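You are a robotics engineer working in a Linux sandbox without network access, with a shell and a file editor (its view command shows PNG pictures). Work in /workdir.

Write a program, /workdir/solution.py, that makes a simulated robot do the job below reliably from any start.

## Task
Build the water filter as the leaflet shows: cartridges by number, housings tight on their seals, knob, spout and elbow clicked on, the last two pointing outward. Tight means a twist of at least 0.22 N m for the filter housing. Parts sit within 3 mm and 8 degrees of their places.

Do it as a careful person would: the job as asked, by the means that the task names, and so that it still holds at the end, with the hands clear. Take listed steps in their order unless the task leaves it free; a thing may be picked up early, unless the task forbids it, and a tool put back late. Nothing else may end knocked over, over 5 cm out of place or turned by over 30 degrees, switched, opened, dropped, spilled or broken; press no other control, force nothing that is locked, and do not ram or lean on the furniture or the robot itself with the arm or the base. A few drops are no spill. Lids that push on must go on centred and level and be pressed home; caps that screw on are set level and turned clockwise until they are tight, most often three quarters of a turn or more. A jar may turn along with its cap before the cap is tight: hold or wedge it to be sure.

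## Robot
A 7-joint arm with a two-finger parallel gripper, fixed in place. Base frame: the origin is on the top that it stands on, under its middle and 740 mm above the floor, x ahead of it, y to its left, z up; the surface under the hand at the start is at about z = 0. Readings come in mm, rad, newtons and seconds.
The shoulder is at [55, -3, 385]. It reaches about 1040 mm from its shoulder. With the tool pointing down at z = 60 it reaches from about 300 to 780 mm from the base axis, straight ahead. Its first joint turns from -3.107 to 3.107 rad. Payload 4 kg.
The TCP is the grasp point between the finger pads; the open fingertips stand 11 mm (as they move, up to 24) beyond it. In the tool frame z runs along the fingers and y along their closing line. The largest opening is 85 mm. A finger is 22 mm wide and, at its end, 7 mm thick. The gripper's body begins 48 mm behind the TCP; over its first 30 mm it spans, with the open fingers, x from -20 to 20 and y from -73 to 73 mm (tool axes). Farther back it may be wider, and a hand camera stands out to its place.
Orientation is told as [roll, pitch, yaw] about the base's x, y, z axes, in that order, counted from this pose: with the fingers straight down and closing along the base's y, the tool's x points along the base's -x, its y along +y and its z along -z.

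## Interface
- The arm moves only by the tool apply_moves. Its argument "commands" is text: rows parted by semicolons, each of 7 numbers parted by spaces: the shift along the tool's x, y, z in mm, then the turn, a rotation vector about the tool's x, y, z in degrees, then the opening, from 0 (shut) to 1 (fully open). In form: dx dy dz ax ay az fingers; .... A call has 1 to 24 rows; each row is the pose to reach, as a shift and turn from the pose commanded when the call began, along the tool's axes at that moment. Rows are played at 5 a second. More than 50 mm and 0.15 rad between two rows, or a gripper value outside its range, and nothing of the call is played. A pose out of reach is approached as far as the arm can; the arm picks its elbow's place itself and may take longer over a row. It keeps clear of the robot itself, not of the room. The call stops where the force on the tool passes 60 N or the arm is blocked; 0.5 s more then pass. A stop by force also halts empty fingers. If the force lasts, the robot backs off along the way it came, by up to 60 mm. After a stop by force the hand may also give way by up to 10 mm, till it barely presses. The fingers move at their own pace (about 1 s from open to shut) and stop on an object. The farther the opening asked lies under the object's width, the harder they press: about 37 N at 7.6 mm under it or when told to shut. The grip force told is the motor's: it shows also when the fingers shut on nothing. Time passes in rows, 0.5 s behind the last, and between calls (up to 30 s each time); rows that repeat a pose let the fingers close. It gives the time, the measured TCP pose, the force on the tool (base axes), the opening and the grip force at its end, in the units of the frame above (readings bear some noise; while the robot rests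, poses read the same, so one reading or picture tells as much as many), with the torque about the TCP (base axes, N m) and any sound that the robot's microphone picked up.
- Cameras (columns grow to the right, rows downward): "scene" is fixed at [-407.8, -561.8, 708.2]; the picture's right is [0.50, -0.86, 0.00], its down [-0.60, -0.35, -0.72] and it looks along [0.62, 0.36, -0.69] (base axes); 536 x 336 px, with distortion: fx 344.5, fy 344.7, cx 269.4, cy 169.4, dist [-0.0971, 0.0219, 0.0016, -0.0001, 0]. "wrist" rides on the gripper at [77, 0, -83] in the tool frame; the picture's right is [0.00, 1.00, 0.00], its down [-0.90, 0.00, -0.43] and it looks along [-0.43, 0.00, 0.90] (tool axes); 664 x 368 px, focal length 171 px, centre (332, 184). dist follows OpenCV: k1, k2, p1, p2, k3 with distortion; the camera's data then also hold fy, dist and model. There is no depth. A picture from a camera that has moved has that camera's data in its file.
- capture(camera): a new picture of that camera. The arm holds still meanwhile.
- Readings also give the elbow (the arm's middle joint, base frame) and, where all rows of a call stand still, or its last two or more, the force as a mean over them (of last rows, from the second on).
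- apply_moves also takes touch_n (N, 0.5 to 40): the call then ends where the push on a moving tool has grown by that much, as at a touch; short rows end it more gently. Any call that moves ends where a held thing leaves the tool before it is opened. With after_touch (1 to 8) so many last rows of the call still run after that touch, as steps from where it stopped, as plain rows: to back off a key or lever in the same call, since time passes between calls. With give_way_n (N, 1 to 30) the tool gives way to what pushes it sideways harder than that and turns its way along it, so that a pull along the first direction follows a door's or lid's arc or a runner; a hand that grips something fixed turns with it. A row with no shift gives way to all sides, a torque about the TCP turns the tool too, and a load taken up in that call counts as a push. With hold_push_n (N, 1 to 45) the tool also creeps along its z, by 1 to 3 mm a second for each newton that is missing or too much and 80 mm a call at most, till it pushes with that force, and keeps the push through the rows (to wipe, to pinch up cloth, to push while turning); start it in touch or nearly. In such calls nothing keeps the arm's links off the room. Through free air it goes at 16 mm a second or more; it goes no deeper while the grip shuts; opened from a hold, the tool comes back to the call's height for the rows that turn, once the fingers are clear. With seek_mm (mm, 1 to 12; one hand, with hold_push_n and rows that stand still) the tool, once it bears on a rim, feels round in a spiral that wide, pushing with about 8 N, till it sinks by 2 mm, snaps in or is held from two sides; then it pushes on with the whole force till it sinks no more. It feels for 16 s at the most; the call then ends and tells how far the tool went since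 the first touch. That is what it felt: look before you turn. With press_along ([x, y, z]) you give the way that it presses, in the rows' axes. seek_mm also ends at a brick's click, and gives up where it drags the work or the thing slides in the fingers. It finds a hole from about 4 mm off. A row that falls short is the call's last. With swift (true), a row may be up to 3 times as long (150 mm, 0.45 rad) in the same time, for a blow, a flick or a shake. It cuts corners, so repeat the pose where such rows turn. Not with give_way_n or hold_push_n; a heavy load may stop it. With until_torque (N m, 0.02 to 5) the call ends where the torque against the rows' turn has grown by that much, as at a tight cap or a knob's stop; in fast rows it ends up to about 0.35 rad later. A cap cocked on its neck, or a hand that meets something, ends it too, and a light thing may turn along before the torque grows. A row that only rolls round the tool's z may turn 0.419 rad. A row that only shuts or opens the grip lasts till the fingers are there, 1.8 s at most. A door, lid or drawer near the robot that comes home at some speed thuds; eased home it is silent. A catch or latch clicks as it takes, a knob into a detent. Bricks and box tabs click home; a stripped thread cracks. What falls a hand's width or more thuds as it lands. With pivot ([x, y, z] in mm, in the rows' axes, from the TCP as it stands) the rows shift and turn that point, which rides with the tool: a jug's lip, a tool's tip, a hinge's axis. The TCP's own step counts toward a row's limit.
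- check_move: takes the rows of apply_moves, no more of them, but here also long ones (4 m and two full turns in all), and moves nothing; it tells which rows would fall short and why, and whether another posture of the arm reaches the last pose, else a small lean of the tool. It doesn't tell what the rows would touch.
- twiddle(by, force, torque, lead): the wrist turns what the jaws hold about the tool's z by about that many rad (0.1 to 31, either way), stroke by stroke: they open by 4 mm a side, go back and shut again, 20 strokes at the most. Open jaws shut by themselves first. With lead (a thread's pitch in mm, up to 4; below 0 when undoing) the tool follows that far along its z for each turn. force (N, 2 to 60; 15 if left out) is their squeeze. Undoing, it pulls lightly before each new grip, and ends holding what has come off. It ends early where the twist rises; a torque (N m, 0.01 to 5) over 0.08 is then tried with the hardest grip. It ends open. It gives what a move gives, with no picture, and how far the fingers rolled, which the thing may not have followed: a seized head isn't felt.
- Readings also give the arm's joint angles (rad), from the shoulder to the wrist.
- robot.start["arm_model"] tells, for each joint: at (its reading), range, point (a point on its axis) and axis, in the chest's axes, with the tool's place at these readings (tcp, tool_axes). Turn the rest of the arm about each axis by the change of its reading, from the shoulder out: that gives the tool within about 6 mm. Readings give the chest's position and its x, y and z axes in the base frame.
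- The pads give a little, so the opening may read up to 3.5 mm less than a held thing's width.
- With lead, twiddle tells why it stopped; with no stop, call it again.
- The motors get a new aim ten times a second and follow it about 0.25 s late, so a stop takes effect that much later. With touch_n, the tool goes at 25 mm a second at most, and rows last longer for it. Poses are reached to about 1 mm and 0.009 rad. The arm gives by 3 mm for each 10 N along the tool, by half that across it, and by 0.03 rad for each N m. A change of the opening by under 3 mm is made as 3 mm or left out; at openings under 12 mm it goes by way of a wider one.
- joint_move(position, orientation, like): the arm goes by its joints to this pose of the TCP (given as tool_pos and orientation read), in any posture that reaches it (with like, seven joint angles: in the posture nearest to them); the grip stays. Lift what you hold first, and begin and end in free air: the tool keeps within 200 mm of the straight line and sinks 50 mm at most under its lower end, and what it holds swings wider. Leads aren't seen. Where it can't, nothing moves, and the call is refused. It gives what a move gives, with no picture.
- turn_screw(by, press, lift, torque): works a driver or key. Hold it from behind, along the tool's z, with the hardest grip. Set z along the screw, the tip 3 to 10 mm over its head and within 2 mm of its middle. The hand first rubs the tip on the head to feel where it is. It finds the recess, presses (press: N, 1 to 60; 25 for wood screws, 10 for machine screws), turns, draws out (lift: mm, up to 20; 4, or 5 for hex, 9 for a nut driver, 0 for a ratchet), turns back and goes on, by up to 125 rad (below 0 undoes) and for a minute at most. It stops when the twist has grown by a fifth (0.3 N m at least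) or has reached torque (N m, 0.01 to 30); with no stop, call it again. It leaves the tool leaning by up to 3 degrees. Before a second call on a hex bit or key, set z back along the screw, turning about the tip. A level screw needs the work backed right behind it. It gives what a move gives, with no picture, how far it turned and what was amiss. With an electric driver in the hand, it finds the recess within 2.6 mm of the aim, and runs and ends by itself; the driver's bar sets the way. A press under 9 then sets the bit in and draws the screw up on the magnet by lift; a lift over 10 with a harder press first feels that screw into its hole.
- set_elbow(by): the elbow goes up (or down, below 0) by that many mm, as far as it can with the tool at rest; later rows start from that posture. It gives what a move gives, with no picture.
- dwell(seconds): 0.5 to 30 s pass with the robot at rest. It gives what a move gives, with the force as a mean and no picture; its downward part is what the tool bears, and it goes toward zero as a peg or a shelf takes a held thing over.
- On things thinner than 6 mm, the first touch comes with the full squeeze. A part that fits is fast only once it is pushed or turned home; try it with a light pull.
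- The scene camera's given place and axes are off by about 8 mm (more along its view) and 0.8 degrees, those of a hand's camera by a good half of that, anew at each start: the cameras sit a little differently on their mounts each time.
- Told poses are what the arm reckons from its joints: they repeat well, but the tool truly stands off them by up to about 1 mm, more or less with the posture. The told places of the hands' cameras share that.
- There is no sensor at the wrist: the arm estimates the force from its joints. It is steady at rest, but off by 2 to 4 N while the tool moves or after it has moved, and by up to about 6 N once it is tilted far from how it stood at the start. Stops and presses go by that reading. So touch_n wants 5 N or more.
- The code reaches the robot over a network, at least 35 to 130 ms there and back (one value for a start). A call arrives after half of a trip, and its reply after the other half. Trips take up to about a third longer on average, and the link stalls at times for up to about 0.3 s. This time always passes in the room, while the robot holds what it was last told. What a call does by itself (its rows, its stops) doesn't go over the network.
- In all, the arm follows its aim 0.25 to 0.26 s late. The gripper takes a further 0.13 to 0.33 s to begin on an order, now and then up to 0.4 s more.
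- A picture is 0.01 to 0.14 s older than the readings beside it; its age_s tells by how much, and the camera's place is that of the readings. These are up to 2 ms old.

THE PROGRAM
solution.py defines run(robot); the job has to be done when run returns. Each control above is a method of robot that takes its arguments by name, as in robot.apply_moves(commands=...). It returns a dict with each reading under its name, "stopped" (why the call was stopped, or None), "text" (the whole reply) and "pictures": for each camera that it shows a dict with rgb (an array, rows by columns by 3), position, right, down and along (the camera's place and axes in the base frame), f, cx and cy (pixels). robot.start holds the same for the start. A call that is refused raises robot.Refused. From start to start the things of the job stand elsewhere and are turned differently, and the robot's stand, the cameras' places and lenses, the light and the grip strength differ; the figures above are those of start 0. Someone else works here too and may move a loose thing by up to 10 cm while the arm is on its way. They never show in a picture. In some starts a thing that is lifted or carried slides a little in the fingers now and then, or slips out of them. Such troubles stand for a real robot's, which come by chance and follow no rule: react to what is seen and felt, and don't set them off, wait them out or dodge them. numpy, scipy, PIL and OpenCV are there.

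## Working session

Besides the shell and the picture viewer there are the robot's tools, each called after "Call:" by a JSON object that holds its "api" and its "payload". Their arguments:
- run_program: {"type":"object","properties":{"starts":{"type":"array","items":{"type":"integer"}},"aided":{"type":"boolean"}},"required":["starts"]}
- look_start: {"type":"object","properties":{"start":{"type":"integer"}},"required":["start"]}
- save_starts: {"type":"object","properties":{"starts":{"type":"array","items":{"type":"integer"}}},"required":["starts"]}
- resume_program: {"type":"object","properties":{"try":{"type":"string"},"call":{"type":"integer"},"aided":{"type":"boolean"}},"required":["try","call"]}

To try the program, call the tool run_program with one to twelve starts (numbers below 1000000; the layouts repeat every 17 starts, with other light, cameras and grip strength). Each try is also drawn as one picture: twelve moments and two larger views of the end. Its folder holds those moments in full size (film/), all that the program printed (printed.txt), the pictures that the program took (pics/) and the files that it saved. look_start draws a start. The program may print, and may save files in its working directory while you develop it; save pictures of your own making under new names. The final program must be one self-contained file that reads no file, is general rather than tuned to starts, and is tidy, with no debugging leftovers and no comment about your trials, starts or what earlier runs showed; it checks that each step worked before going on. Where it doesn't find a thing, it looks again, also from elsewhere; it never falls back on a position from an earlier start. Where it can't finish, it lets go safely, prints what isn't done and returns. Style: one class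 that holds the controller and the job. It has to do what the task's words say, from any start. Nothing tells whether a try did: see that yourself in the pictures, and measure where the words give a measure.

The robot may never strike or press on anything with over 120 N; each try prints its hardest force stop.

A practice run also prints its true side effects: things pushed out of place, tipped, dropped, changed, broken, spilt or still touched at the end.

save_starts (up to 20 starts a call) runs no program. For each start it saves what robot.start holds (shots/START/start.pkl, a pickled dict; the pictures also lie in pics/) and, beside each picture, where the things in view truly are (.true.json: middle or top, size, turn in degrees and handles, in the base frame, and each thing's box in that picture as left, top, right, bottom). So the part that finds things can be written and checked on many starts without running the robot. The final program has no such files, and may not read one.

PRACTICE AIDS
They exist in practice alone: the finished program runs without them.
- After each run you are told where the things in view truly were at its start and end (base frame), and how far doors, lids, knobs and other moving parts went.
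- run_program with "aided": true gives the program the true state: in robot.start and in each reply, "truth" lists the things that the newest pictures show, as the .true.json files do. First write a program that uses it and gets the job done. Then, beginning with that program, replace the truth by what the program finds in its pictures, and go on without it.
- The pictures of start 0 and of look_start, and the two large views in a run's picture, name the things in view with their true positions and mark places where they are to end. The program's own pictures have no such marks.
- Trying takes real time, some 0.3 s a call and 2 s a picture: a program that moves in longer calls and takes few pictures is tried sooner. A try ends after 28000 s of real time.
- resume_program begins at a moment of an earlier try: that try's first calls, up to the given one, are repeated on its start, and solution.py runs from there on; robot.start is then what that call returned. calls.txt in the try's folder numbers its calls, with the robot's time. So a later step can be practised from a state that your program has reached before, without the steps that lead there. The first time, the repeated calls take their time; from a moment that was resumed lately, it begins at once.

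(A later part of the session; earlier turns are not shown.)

```bash
cd /workdir && cat fitbase.py && cat mont.py out.sh && head -60 lay.txt
```

```text
from vt import *
import sys
from scipy.spatial.transform import Rotation as Rot
from scipy.optimize import least_squares
from scipy.ndimage import map_coordinates, gaussian_filter1d
def rz(a): return Rot.from_rotvec([0,0,a]).as_matrix()
def corr(c,m):
    R=camR(c).T; U,_,Vt=np.linalg.svd(R); R=U@Vt
    d=dict(c); d['position']=np.array(c['position'])+R@m[:3]; R=R@Rot.from_rotvec(m[3:6]/100).as_matrix()
    d['right'],d['down'],d['along']=R.T
    if len(m)>6: d['f']=c['f']+m[6]; d['cx']=c['cx']+m[7]; d['cy']=c['cy']+m[8]; d['dist']=[m[9]/100,0,0,0,0]
    return d
def find(img,uv,n,reach):
    s=np.arange(-reach-1,reach+1.01,0.25)
    q=uv[:,None]+n[:,None]*s[None,:,None]-0.5
    v=map_coordinates(img,[q[...,1],q[...,0]],order=1,mode='nearest')
    d=gaussian_filter1d(v,2.5,axis=1,order=1)*4
    k=np.argmax(d[:,4:-4],1)+4; i=np.arange(len(k))
    a,b,c=d[i,k-1],d[i,k],d[i,k+1]
    off=s[k]+0.25*np.clip(0.5*(a-c)/np.minimum(a-2*b+c,-1e-9),-1,1)
    return uv+n*off[:,None],b
names='x y yaw L W H zn rn nx1 nx2 nx3 ny'.split()
def model(p):
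    x,y,yaw,L,W,H,zn,rn,n1,n2,n3,ny=p
    P=[];N=[];K=[]
    for s in(-1,1):
        for t in np.linspace(-.96,.96,50): P.append([t*L,s*W,H]);N.append([0,-s,0]);K.append(0)
        for t in np.linspace(-.88,.88,24): P.append([s*L,t*W,H]);N.append([-s,0,0]);K.append(0)
    for nx in (n1,n2,n3):
        for a in np.arange(48)*2*np.pi/48: P.append([nx+rn*np.cos(a),ny+rn*np.sin(a),zn]);N.append([np.cos(a),np.sin(a),0]);K.append(1)
    R=rz(np.radians(yaw))
    return np.array(P)@R.T+[x,y,0],np.array(N)@R.T,np.array(K)
def fit(V,x0,intr=False):
    p=np.array([*x0,170,55,40,60,19,-80,0,80,0]+[0]*10,float)
    for reach in (9,6,4,2,2,1.5):
        obs=[]
        P,N,K=model(p[:12])
        for c0 in V:
            c=corr(c0,p[12:]); uv=proj(c,P); t=proj(c,P+np.cross(N,[0,0,1])*.1)-uv; n=np.stack([-t[:,1],t[:,0]],1); n/=np.linalg.norm(n,axis=1)[:,None]+1e-12
            n*=np.sign(((proj(c,P+N*.1)-uv)*n).sum(1))[:,None]
            img=c0['rgb'][:,:,2].astype(float); img2=c0['rgb'][:,:,:2].mean(2)
            tg,st=find(img,uv,n,reach); tg2,st2=find(img2,uv,n,reach); tg[K==1]=tg2[K==1]; st[K==1]=st2[K==1]
            ok=(uv[:,0]>5)&(uv[:,0]<659)&(uv[:,1]>5)&(uv[:,1]<215)&(st>6)&((K==1)|(((c['position']-P)*N).sum(1)>0))
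            obs.append((c0,ok,tg[ok],n[ok]))
        def res(q):
            P,_,_=model(q[:12])
            return np.concatenate([((proj(corr(c,q[12:]),P[ok])-tg)*n).sum(1) for c,ok,tg,n in obs]+[[(q[5]-40)*10],q[18:]*(0.001 if intr else 100)])
        r=least_squares(res,p,loss='soft_l1',f_scale=0.2); p=r.x
    print(dict(zip(names,p.round(2).tolist())),p[12:].round(2),'mad',np.median(abs(r.fun)),len(r.fun))
    return p
if __name__=='__main__':
    L=pickle.load(open('runs/003_start1/log.pkl','rb'))
    V=[L[i][1]['pictures']['wrist'] for i in range(9)]
    p=fit(V,(436,-77,-49)); np.save('p1.npy',p)
    fit(V,(436,-77,-49),True); fit(V[:4],(436,-77,-49))
    ims=[]
    for i in (4,6,8):
        ims.append(ortho(corr(V[i],p[12:]),40,p[:2],1800,600,0.2,np.radians(p[2])))
        for k in range(0,1800,50): cv2.line(ims[-1],(k,0),(k,20),(0,255,255),1)
    cv2.imwrite('v/a.png',np.vstack(ims))
import sys,glob
from vt import *
d=sorted(glob.glob('runs/*'))[-1] if sys.argv[1]=='last' else glob.glob(f'runs/{sys.argv[1]}*')[0]
L=pickle.load(open(d+'/log.pkl','rb'))
x0,x1,y0,y1,k,n=[float(v) for v in sys.argv[2].split(',')] if len(sys.argv)>2 else (0,664,0,368,1,3)
sel=[int(v) for v in sys.argv[3].split(',')] if len(sys.argv)>3 else range(len(L))
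ims=[]
for i in sel:
    t,r=L[i]
    if 'wrist' in r['pictures']:
        a=r['pictures']['wrist']['rgb'][int(y0):int(y1),int(x0):int(x1),::-1]
        a=cv2.resize(a,None,fx=k,fy=k,interpolation=cv2.INTER_CUBIC); cv2.putText(a,f'{i} {t}',(5,20),0,0.6,(0,255,255),2); ims.append(a)
cv2.imwrite('v/a.png',grid(ims,int(n)))
d=$(ls -d runs/* | tail -1); echo $d $(date +%H:%M); cat $d/o.txt | cut -c1-${1:-260}
--- 0 base [110.0, -240.0, 34.0] -130.0 robot in base [-113. -239.]
  water filter base    [ 110. -240.   34.] [340.0, 110.0, 68.0] -130.0 0 r=264 rel [0. 0.] {}
  housing seal         [ 247. -303.   19.] [55.0, 55.0, 5.0] -142.0 0 r=390 rel [-40. 145.] {}
  sediment cartridge   [ 339. -265.   50.] [35.0, 35.0, 100.0] -129.0 0 r=430 rel [-128.  191.] {}
  housing seal         [ 176. -358.   19.] [55.0, 55.0, 5.0] -142.0 0 r=398 rel [ 48. 126.] {}
  carbon cartridge     [256. -44.  50.] [35.0, 35.0, 100.0] 142.0 0 r=259 rel [-244.  -14.] {}
  housing seal         [ 105. -413.   19.] [55.0, 55.0, 5.0] -142.0 0 r=426 rel [136. 107.] {}
  mineral cartridge    [ 369. -216.   50.] [35.0, 35.0, 100.0] 47.0 0 r=427 rel [-185.  183.] {}
  filter housing       [-155. -346.   58.] [56.0, 56.0, 115.0] -48.0 0 r=379 rel [ 252. -135.] {}
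  filter housing       [ -21. -470.   58.] [56.0, 56.0, 115.0] -131.0 0 r=470 rel [260.  47.] {}
  filter housing       [  52. -528.   58.] [56.0, 56.0, 115.0] -102.0 0 r=530 rel [258. 141.] {}
  gooseneck spout      [ -95. -432.   65.] [73.0, 34.0, 130.0] 36.0 0 r=442 rel [279. -34.] {}
  inlet elbow          [399. -18.  18.] [43.0, 26.0, 36.0] 4.0 0 r=399 rel [-356.   79.] {}
  flow knob            [ 305. -192.   13.] [28.0, 28.0, 26.0] -85.0 0 r=360 rel [-162.  119.] {}
  leaflet              [ 280. -525.  133.] [420.0, 193.0, 265.0] -134.0 0 r=595 rel [109. 313.] {}
  seal rest            [ 176. -358.    8.] [250.0, 44.0, 16.0] -142.0 0 r=398 rel [ 48. 126.] {}
--- 1 base [436.0, -77.0, 34.0] -49.0 robot in base [-344. -279.]
  water filter base    [436. -77.  34.] [340.0, 110.0, 68.0] -49.0 0 r=442 rel [0. 0.] {}
  housing seal         [473.  58.  19.] [55.0, 55.0, 5.0] -46.0 0 r=476 rel [-78. 116.] {}
  sediment cartridge   [328. 183.  50.] [35.0, 35.0, 100.0] -75.0 0 r=375 rel [-267.   89.] {}
  housing seal         [535.  -7.  19.] [55.0, 55.0, 5.0] -46.0 0 r=535 rel [ 12. 121.] {}
  carbon cartridge     [238.  28.  50.] [35.0, 35.0, 100.0] 37.0 0 r=239 rel [-209.  -81.] {}
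  housing seal         [598. -72.  19.] [55.0, 55.0, 5.0] -46.0 0 r=602 rel [103. 126.] {}
  mineral cartridge    [402. 153.  50.] [35.0, 35.0, 100.0] 132.0 0 r=430 rel [-196.  125.] {}
  filter housing       [ 441. -307.   58.] [56.0, 56.0, 115.0] -142.0 0 r=537 rel [ 177. -147.] {}
  filter housing       [ 653. -259.   58.] [56.0, 56.0, 115.0] -44.0 0 r=702 rel [280.  44.] {}
  filter housing       [ 742. -153.   58.] [56.0, 56.0, 115.0] -17.0 0 r=757 rel [258. 181.] {}
  gooseneck spout      [ 529. -436.   65.] [73.0, 34.0, 130.0] -152.0 0 r=685 rel [ 332. -165.] {}
  inlet elbow          [154. 224.  18.] [43.0, 26.0, 36.0] 155.0 0 r=271 rel [-412.  -15.] {}
  flow knob            [371. 231.  13.] [28.0, 28.0, 26.0] -34.0 0 r=437 rel [-275.  153.] {}
  seal rest            [535.  -7.   8.] [250.0, 44.0, 16.0] -46.0 0 r=535 rel [ 12. 121.] {}
  leaflet              [667. 147. 133.] [420.0, 193.0, 265.0] -45.0 0 r=683 rel [-18. 321.] {}
--- 2 base [357.0, -251.0, 34.0] -174.0 robot in base [ 329. -287.]
  water filter base    [ 357. -251.   34.] [340.0, 110.0, 68.0] -174.0 0 r=436 rel [0. 0.] {}
  housing seal         [ 478. -395.   19.] [55.0, 55.0, 5.0] 174.0 0 r=620 rel [-105.  156.] {}
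  sediment cartridge   [ 608. -287.   50.] [35.0, 35.0, 100.0] -55.0 0 r=672 rel [-246.   62.] {}
  housing seal         [ 388. -386.   19.] [55.0, 55.0, 5.0] 174.0 0 r=547 rel [-17. 138.] {}
  carbon cartridge     [ 602. -105.   50.] [35.0, 35.0, 100.0] -133.0 0 r=611 rel [-259. -120.] {}
  housing seal         [ 299. -377.   19.] [55.0, 55.0, 5.0] 174.0 0 r=481 rel [ 71. 119.] {}
  mineral cartridge    [ 608. -353.   50.] [35.0, 35.0, 100.0] -113.0 0 r=703 rel [-239.  128.] {}
  filter housing       [212. -91.  58.] [56.0, 56.0, 115.0] 58.0 0 r=230 rel [ 127. -174.] {}
  filter housing       [  37. -246.   58.] [56.0, 56.0, 115.0] 149.0 0 r=248 rel [318. -38.] {}
  filter housing       [  43. -366.   58.] [56.0, 56.0, 115.0] 178.0 0 r=368 rel [324.  82.] {}
  gooseneck spout      [ -28. -163.   65.] [73.0, 34.0, 130.0] -159.0 0 r=165 rel [ 374. -128.] {}
  inlet elbow          [ 754. -281.   18.] [43.0, 26.0, 36.0] 88.0 0 r=804 rel [-392.   71.] {}
  flow knob            [ 716. -192.   13.] [28.0, 28.0, 26.0] -95.0 0 r=741 rel [-363.  -21.] {}
--- 3 base [495.0, -75.0, 34.0] -47.0 robot in base [-392. -311.]
  water filter base    [495. -75.  34.] [340.0, 110.0, 68.0] -47.0 0 r=500 rel [0. 0.] {}
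  housing seal         [490.  79.  19.] [55.0, 55.0, 5.0] -44.0 0 r=496 rel [-116.  101.] {}
  sediment cartridge   [363. 173.  50.] [35.0, 35.0, 100.0] 138.0 0 r=402 rel [-271.   73.] {}
  housing seal         [555.  17.  19.] [55.0, 55.0, 5.0] -44.0 0 r=555 rel [-26. 107.] {}
  carbon cartridge     [237. -69.  50.] [35.0, 35.0, 100.0] 146.0 0 r=246 rel [-180. -185.] {}
  housing seal         [620. -45.  19.] [55.0, 55.0, 5.0] -44.0 0 r=621 rel [ 63. 112.] {}
  mineral cartridge    [353. 252.  50.] [35.0, 35.0, 100.0] 160.0 0 r=433 rel [-336.  119.] {}
  filter housing       [ 509. -351.   58.] [56.0, 56.0, 115.0] 58.0 0 r=618 rel [ 211. -178.] {}
  filter housing       [ 691. -280.   58.] [56.0, 56.0, 115.0] -84.0 0 r=745 rel [284.   4.] {}
  filter housing       [ 753. -210.   58.] [56.0, 56.0, 115.0] -135.0 0 r=781 rel [275.  97.] {}
  gooseneck spout      [ 597. -457.   65.] [73.0, 34.0, 130.0] 74.0 0 r=751 rel [ 349. -186.] {}
  inlet elbow          [246.  45.  18.] [43.0, 26.0, 36.0] -53.0 0 r=250 rel [-258. -100.] {}
  flow knob            [270. 178.  13.] [28.0, 28.0, 26.0] -46.0 0 r=323 rel [-338.    8.] {}
```

View /workdir/start0/pics/000_scene.png

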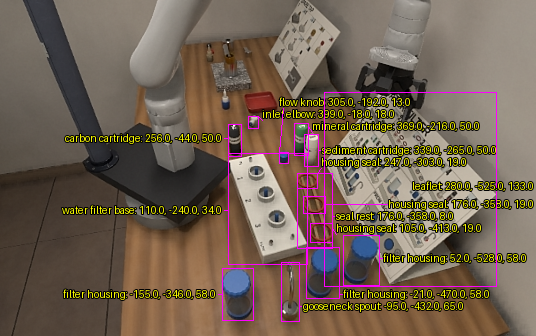

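View /workdir/v/lay0.png

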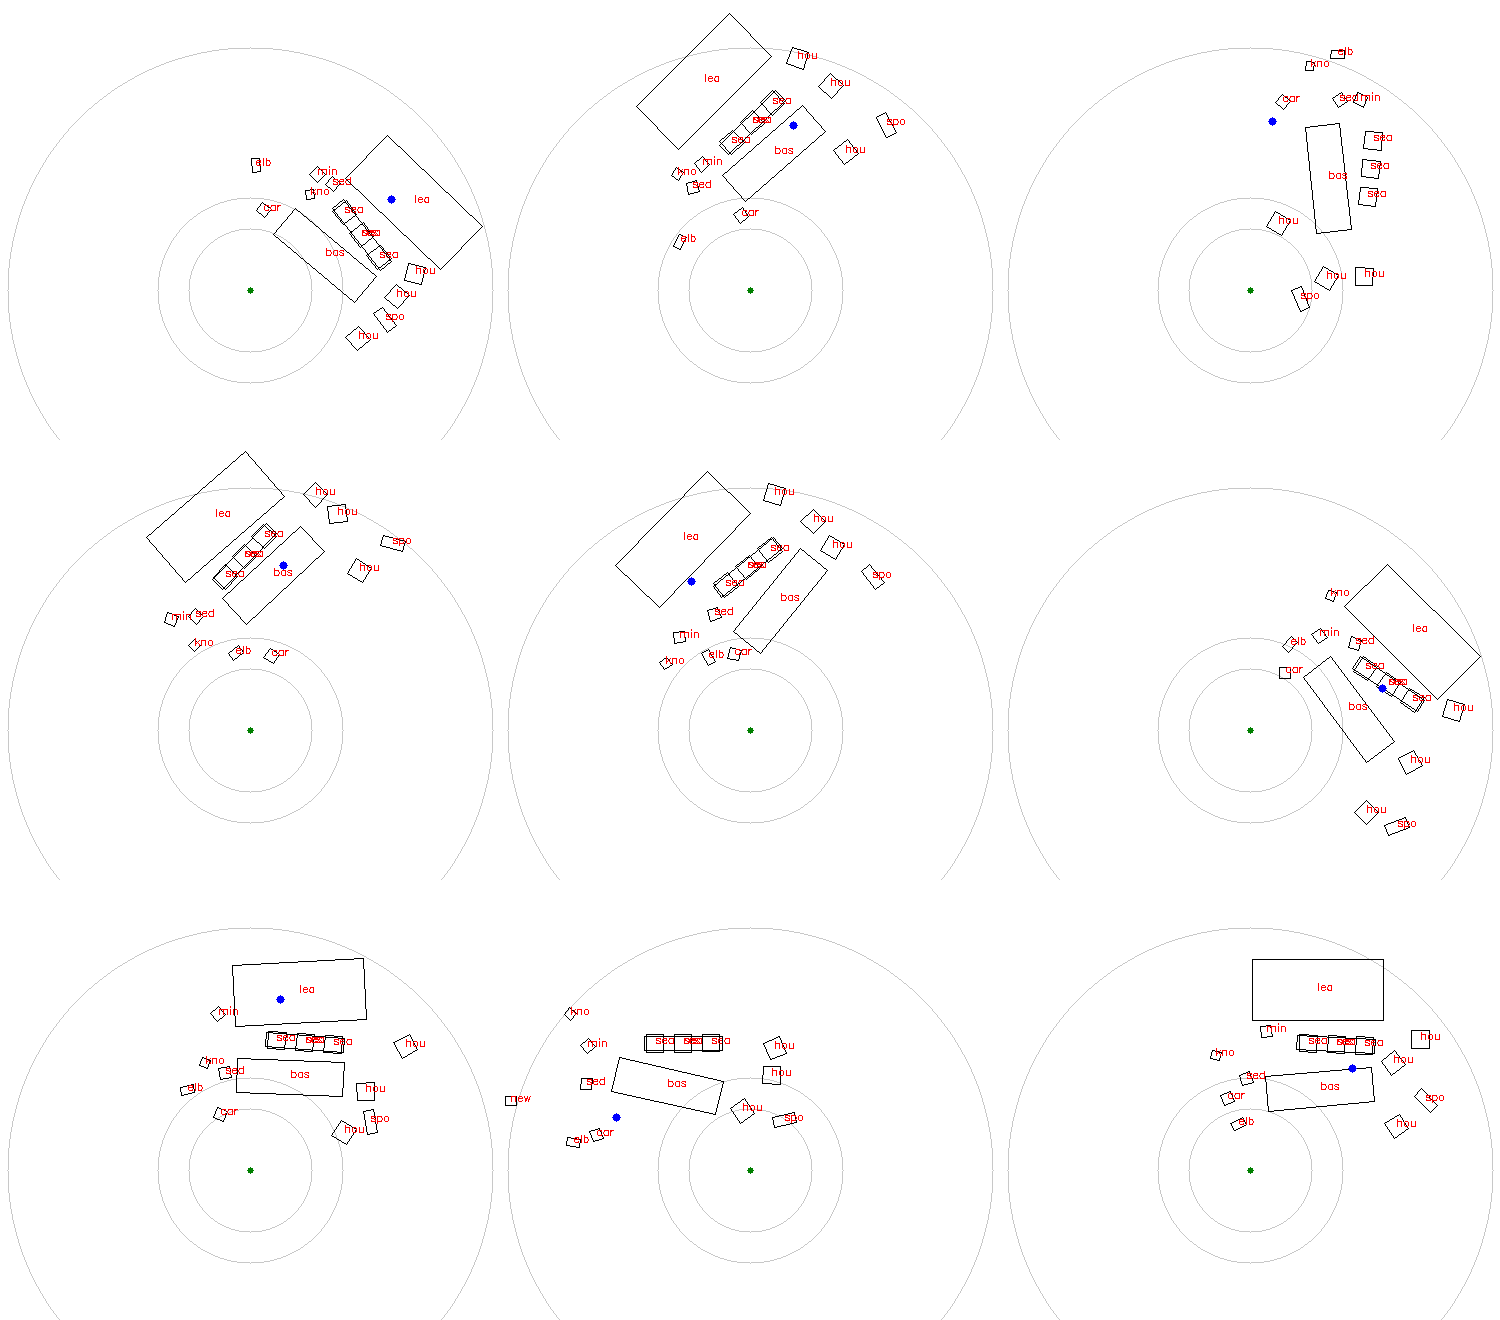

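View /workdir/v/lay1.png

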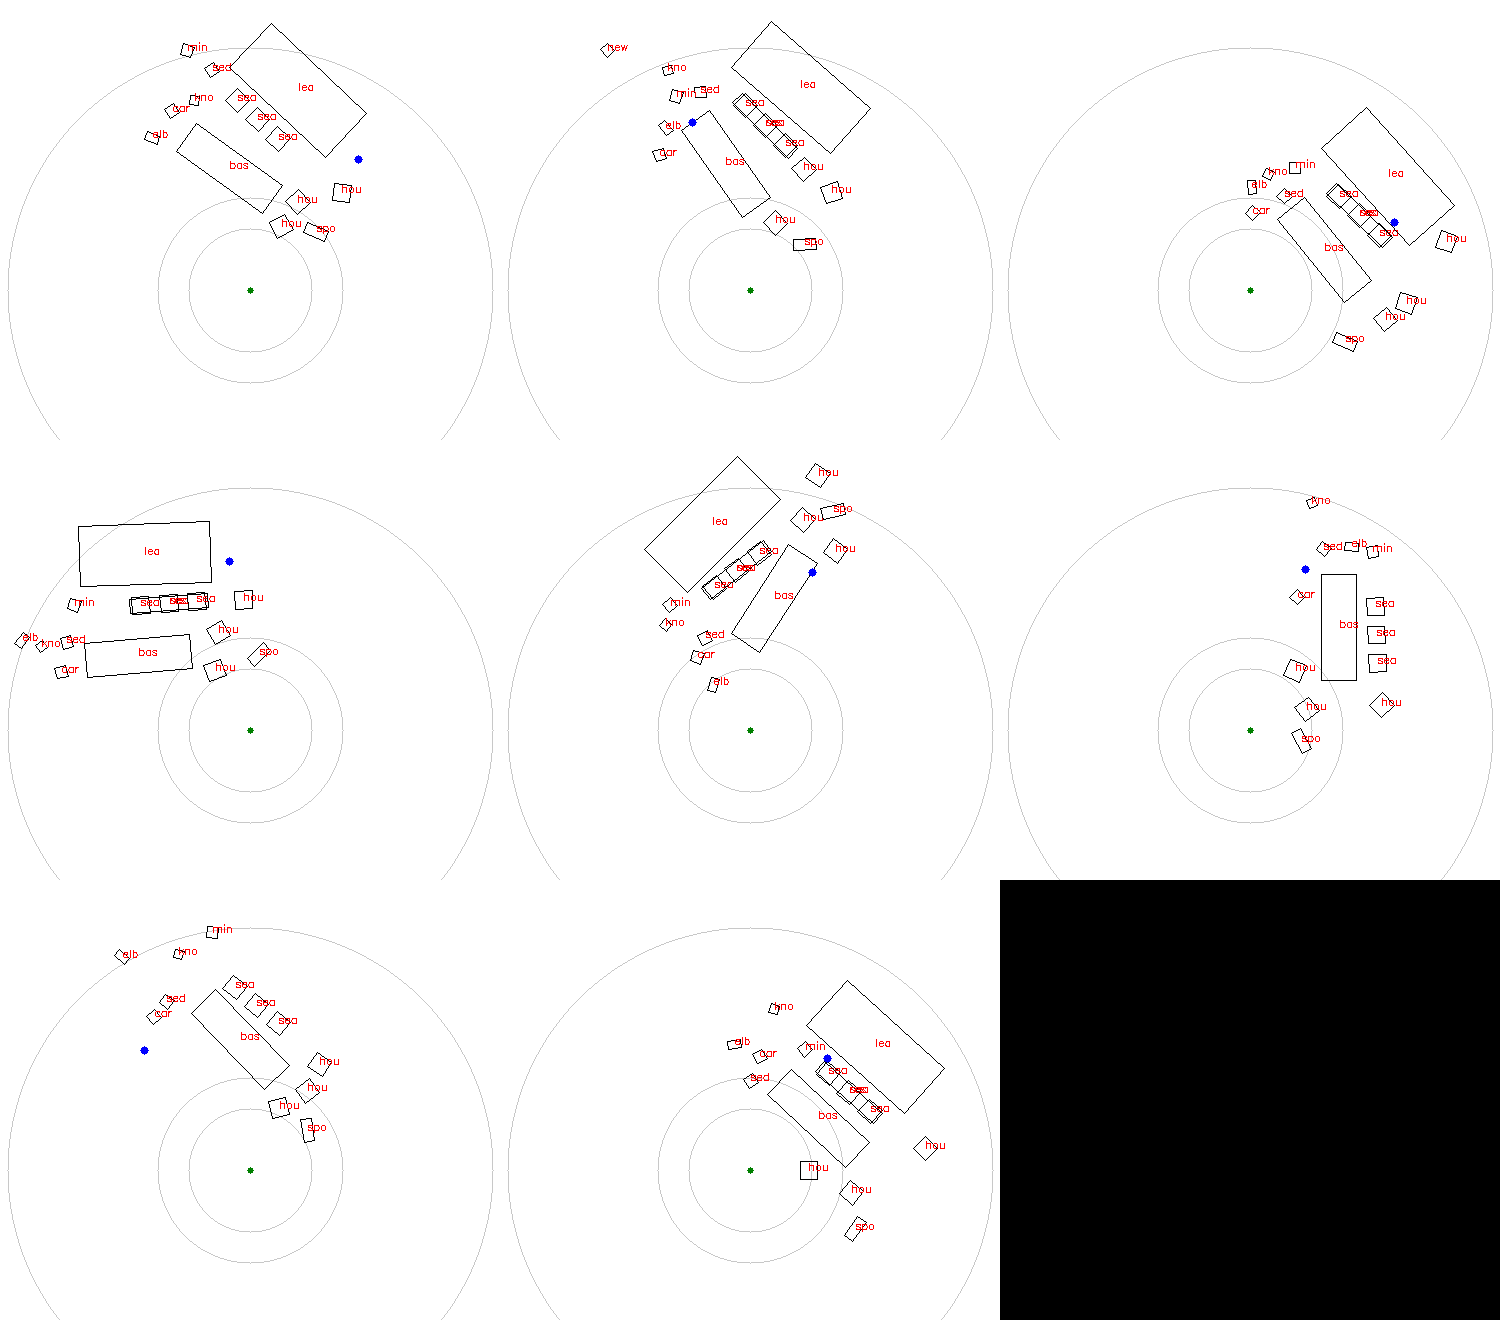

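```bash
cd /workdir && python mont.py 003 0,664,0,368,1,3 0,4,6,9,10,11,12,13,14,15,16,17 && python -c "
import pickle
L=pickle.load(open('runs/003_start1/log.pkl','rb'))
for i,(t,r) in enumerate(L): print(i,t,r['pictures']['wrist']['position'],r['pictures']['wrist']['along'])
print(L[0][1].keys(), L[0][1]['pictures']['wrist'].keys())
"
```

```text
0 base [417.9 -56.3 253.8] [ 0.2839 -0.3226 -0.903 ]
1 base [415.3 -95.  253.2] [ 0.3284  0.2828 -0.9013]
2 base [453.4 -97.2 253.1] [-0.2816  0.3263 -0.9023]
3 base [456.1 -59.5 253.8] [-0.3244 -0.2815 -0.903 ]
4 basec [353.7  43.8 173.6] [-0.3247 -0.2834 -0.9024]
5 basec [395.8  -4.8 173.1] [-0.3236 -0.2857 -0.902 ]
6 basec [448.2 -64.9 173.5] [-0.3231 -0.284  -0.9027]
7 basec [ 501.  -126.2  173.4] [-0.3245 -0.2838 -0.9023]
8 basec [ 544.  -175.4  173.2] [-0.3251 -0.2824 -0.9025]Traceback (most recent call last):
  File "<string>", line 4, in <module>
    for i,(t,r) in enumerate(L): print(i,t,r['pictures']['wrist']['position'],r['pictures']['wrist']['along'])
                                           ~~~~~~~~~~~~~^^^^^^^^^
KeyError: 'wrist'
```

View /workdir/v/a.png

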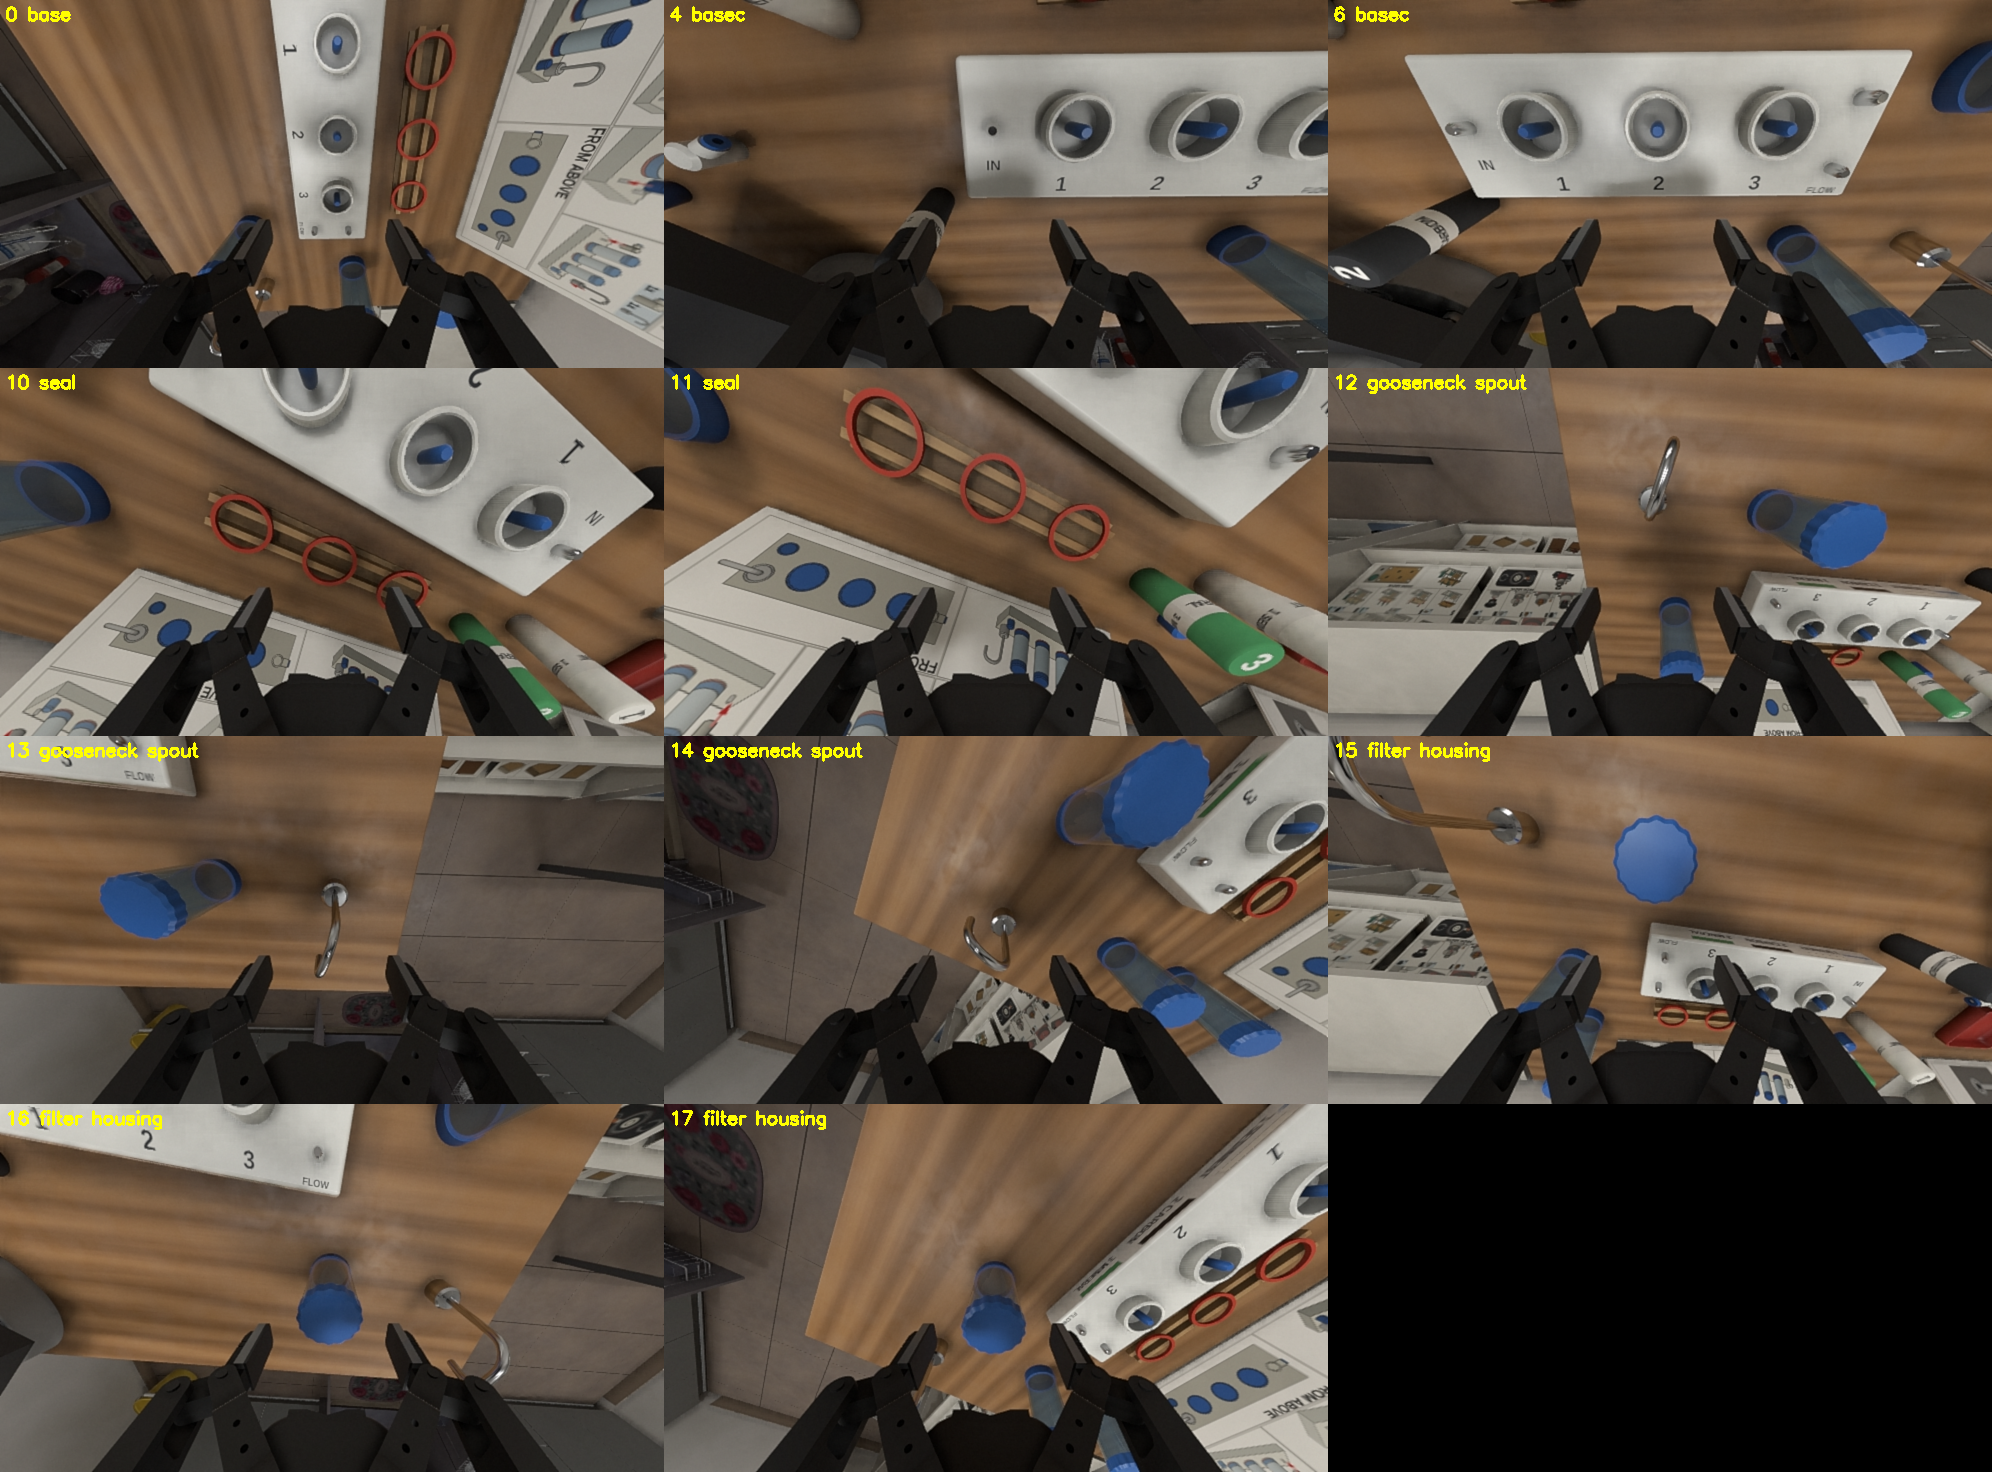

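```bash
cd /workdir && python mont.py 003 0,664,0,368,1,3 18,19,20,21,22,23,24,25,26 && python -c "
import pickle
s=pickle.load(open('shots/0/start.pkl','rb'))
print(s.keys()); print(s['arm_model']); print({k:v for k,v in s['pictures']['wrist'].items() if k!='rgb'})
L=pickle.load(open('runs/003_start1/log.pkl','rb'))
print({k:v for k,v in L[0][1].items() if k not in('pictures',)})
"
```

```text
dict_keys(['stopped', 'text', 'time_s', 'tool_pos', 'orientation', 'force', 'moment', 'finger_gap', 'finger_force', 'joint angles', 'elbow', 'chest position', 'chest axes', 'pictures', 'arm_model'])
{'at': [-1.07442, 0.56758, 0.04102, 1.47149, -0.02409, 1.102, -2.02022], 'range': [[-3.05433, 3.05433], [-2.19911, 2.19911], [-3.05433, 3.05433], [0.03491, 2.53073], [-3.05433, 3.05433], [-2.04204, 2.04204], [-3.05433, 3.05433]], 'point': [[60.0, 0.0, -128.3], [55.3, -2.6, 0.0], [103.5, -105.1, 177.4], [163.1, -201.7, 354.7], [249.8, -366.3, 260.5], [291.1, -451.3, 212.8], [291.3, -451.4, 45.3]], 'axis': [[0.0, 0.0, 1.0], [0.8793, 0.4762, 0.0], [-0.256, 0.4727, -0.8432], [0.8951, 0.4454, -0.0221], [-0.3887, 0.8035, 0.4509], [0.9001, 0.4357, -0.0005], [0.0001, 0.0011, 1.0]], 'slides': [False, False, False, False, False, False, False], 'tcp': [291.3, -451.6, -96.7], 'tool_axes': [[-1.0, -0.0014, 0.0001], [-0.0014, 1.0, -0.0011], [-0.0001, -0.0011, -1.0]]}
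{'position': array([ 214.5, -451.7,  371.3]), 'right': array([-1.2e-03,  1.0e+00, -5.0e-04]), 'down': array([0.9032, 0.0013, 0.4291]), 'along': array([ 4.291e-01,  1.000e-04, -9.032e-01]), 'f': 171.1, 'cx': 332.0, 'cy': 184.0, 'age_s': 0.019}
{'stopped': None, 'text': 'taken', 'taken': '', 'truth': [{'name': 'water filter base', 'centre': [436.0, -77.0, 34.0], 'size': [340.0, 110.0, 68.0], 'yaw': -49.0, 'tilt': 0, 'foot_top_z': [0.0, 68.0]}, {'name': 'housing seal', 'centre': [473.0, 58.0, 19.0], 'size': [55.0, 55.0, 5.0], 'yaw': -46.0, 'tilt': 0, 'foot_top_z': [16.0, 21.0]}, {'name': 'sediment cartridge', 'centre': [328.0, 183.0, 50.0], 'size': [35.0, 35.0, 100.0], 'yaw': -75.0, 'tilt': 0, 'foot_top_z': [0.0, 100.0]}, {'name': 'housing seal', 'centre': [535.0, -7.0, 19.0], 'size': [55.0, 55.0, 5.0], 'yaw': -46.0, 'tilt': 0, 'foot_top_z': [16.0, 21.0]}, {'name': 'carbon cartridge', 'centre': [238.0, 28.0, 50.0], 'size': [35.0, 35.0, 100.0], 'yaw': 37.0, 'tilt': 0, 'foot_top_z': [0.0, 100.0]}, {'name': 'housing seal', 'centre': [598.0, -72.0, 19.0], 'size': [55.0, 55.0, 5.0], 'yaw': -46.0, 'tilt': 0, 'foot_top_z': [16.0, 21.0]}, {'name': 'mineral cartridge', 'centre': [402.0, 153.0, 50.0], 'size': [35.0, 35.0, 100.0], 'yaw': 132.0, 'tilt': 0, 'foot_top_z': [0.0, 100.0]}, {'name': 'filter housing', 'centre': [441.0, -307.0, 58.0], 'size': [56.0, 56.0, 115.0], 'yaw': -142.0, 'tilt': 0, 'foot_top_z': [0.0, 115.0]}, {'name': 'filter housing', 'centre': [653.0, -259.0, 58.0], 'size': [56.0, 56.0, 115.0], 'yaw': -44.0, 'tilt': 0, 'foot_top_z': [0.0, 115.0]}, {'name': 'filter housing', 'centre': [742.0, -153.0, 58.0], 'size': [56.0, 56.0, 115.0], 'yaw': -17.0, 'tilt': 0, 'foot_top_z': [0.0, 115.0]}, {'name': 'gooseneck spout', 'centre': [529.0, -436.0, 65.0], 'size': [73.0, 34.0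, 130.0], 'yaw': -152.0, 'tilt': 0, 'foot_top_z': [0.0, 130.0]}, {'name': 'inlet elbow', 'centre': [154.0, 224.0, 18.0], 'size': [43.0, 26.0, 36.0], 'yaw': 155.0, 'tilt': 0, 'foot_top_z': [0.0, 36.0]}, {'name': 'flow knob', 'centre': [371.0, 231.0, 13.0], 'size': [28.0, 28.0, 26.0], 'yaw': -34.0, 'tilt': 0, 'foot_top_z': [0.0, 26.0]}, {'name': 'seal rest', 'centre': [535.0, -7.0, 8.0], 'size': [250.0, 44.0, 16.0], 'yaw': -46.0, 'tilt': 0, 'foot_top_z': [0.0, 16.0]}, {'name': 'leaflet', 'centre': [667.0, 147.0, 133.0], 'size': [420.0, 193.0, 265.0], 'yaw': -45.0, 'tilt': 0, 'foot_top_z': [0.0, 265.0]}]}
```

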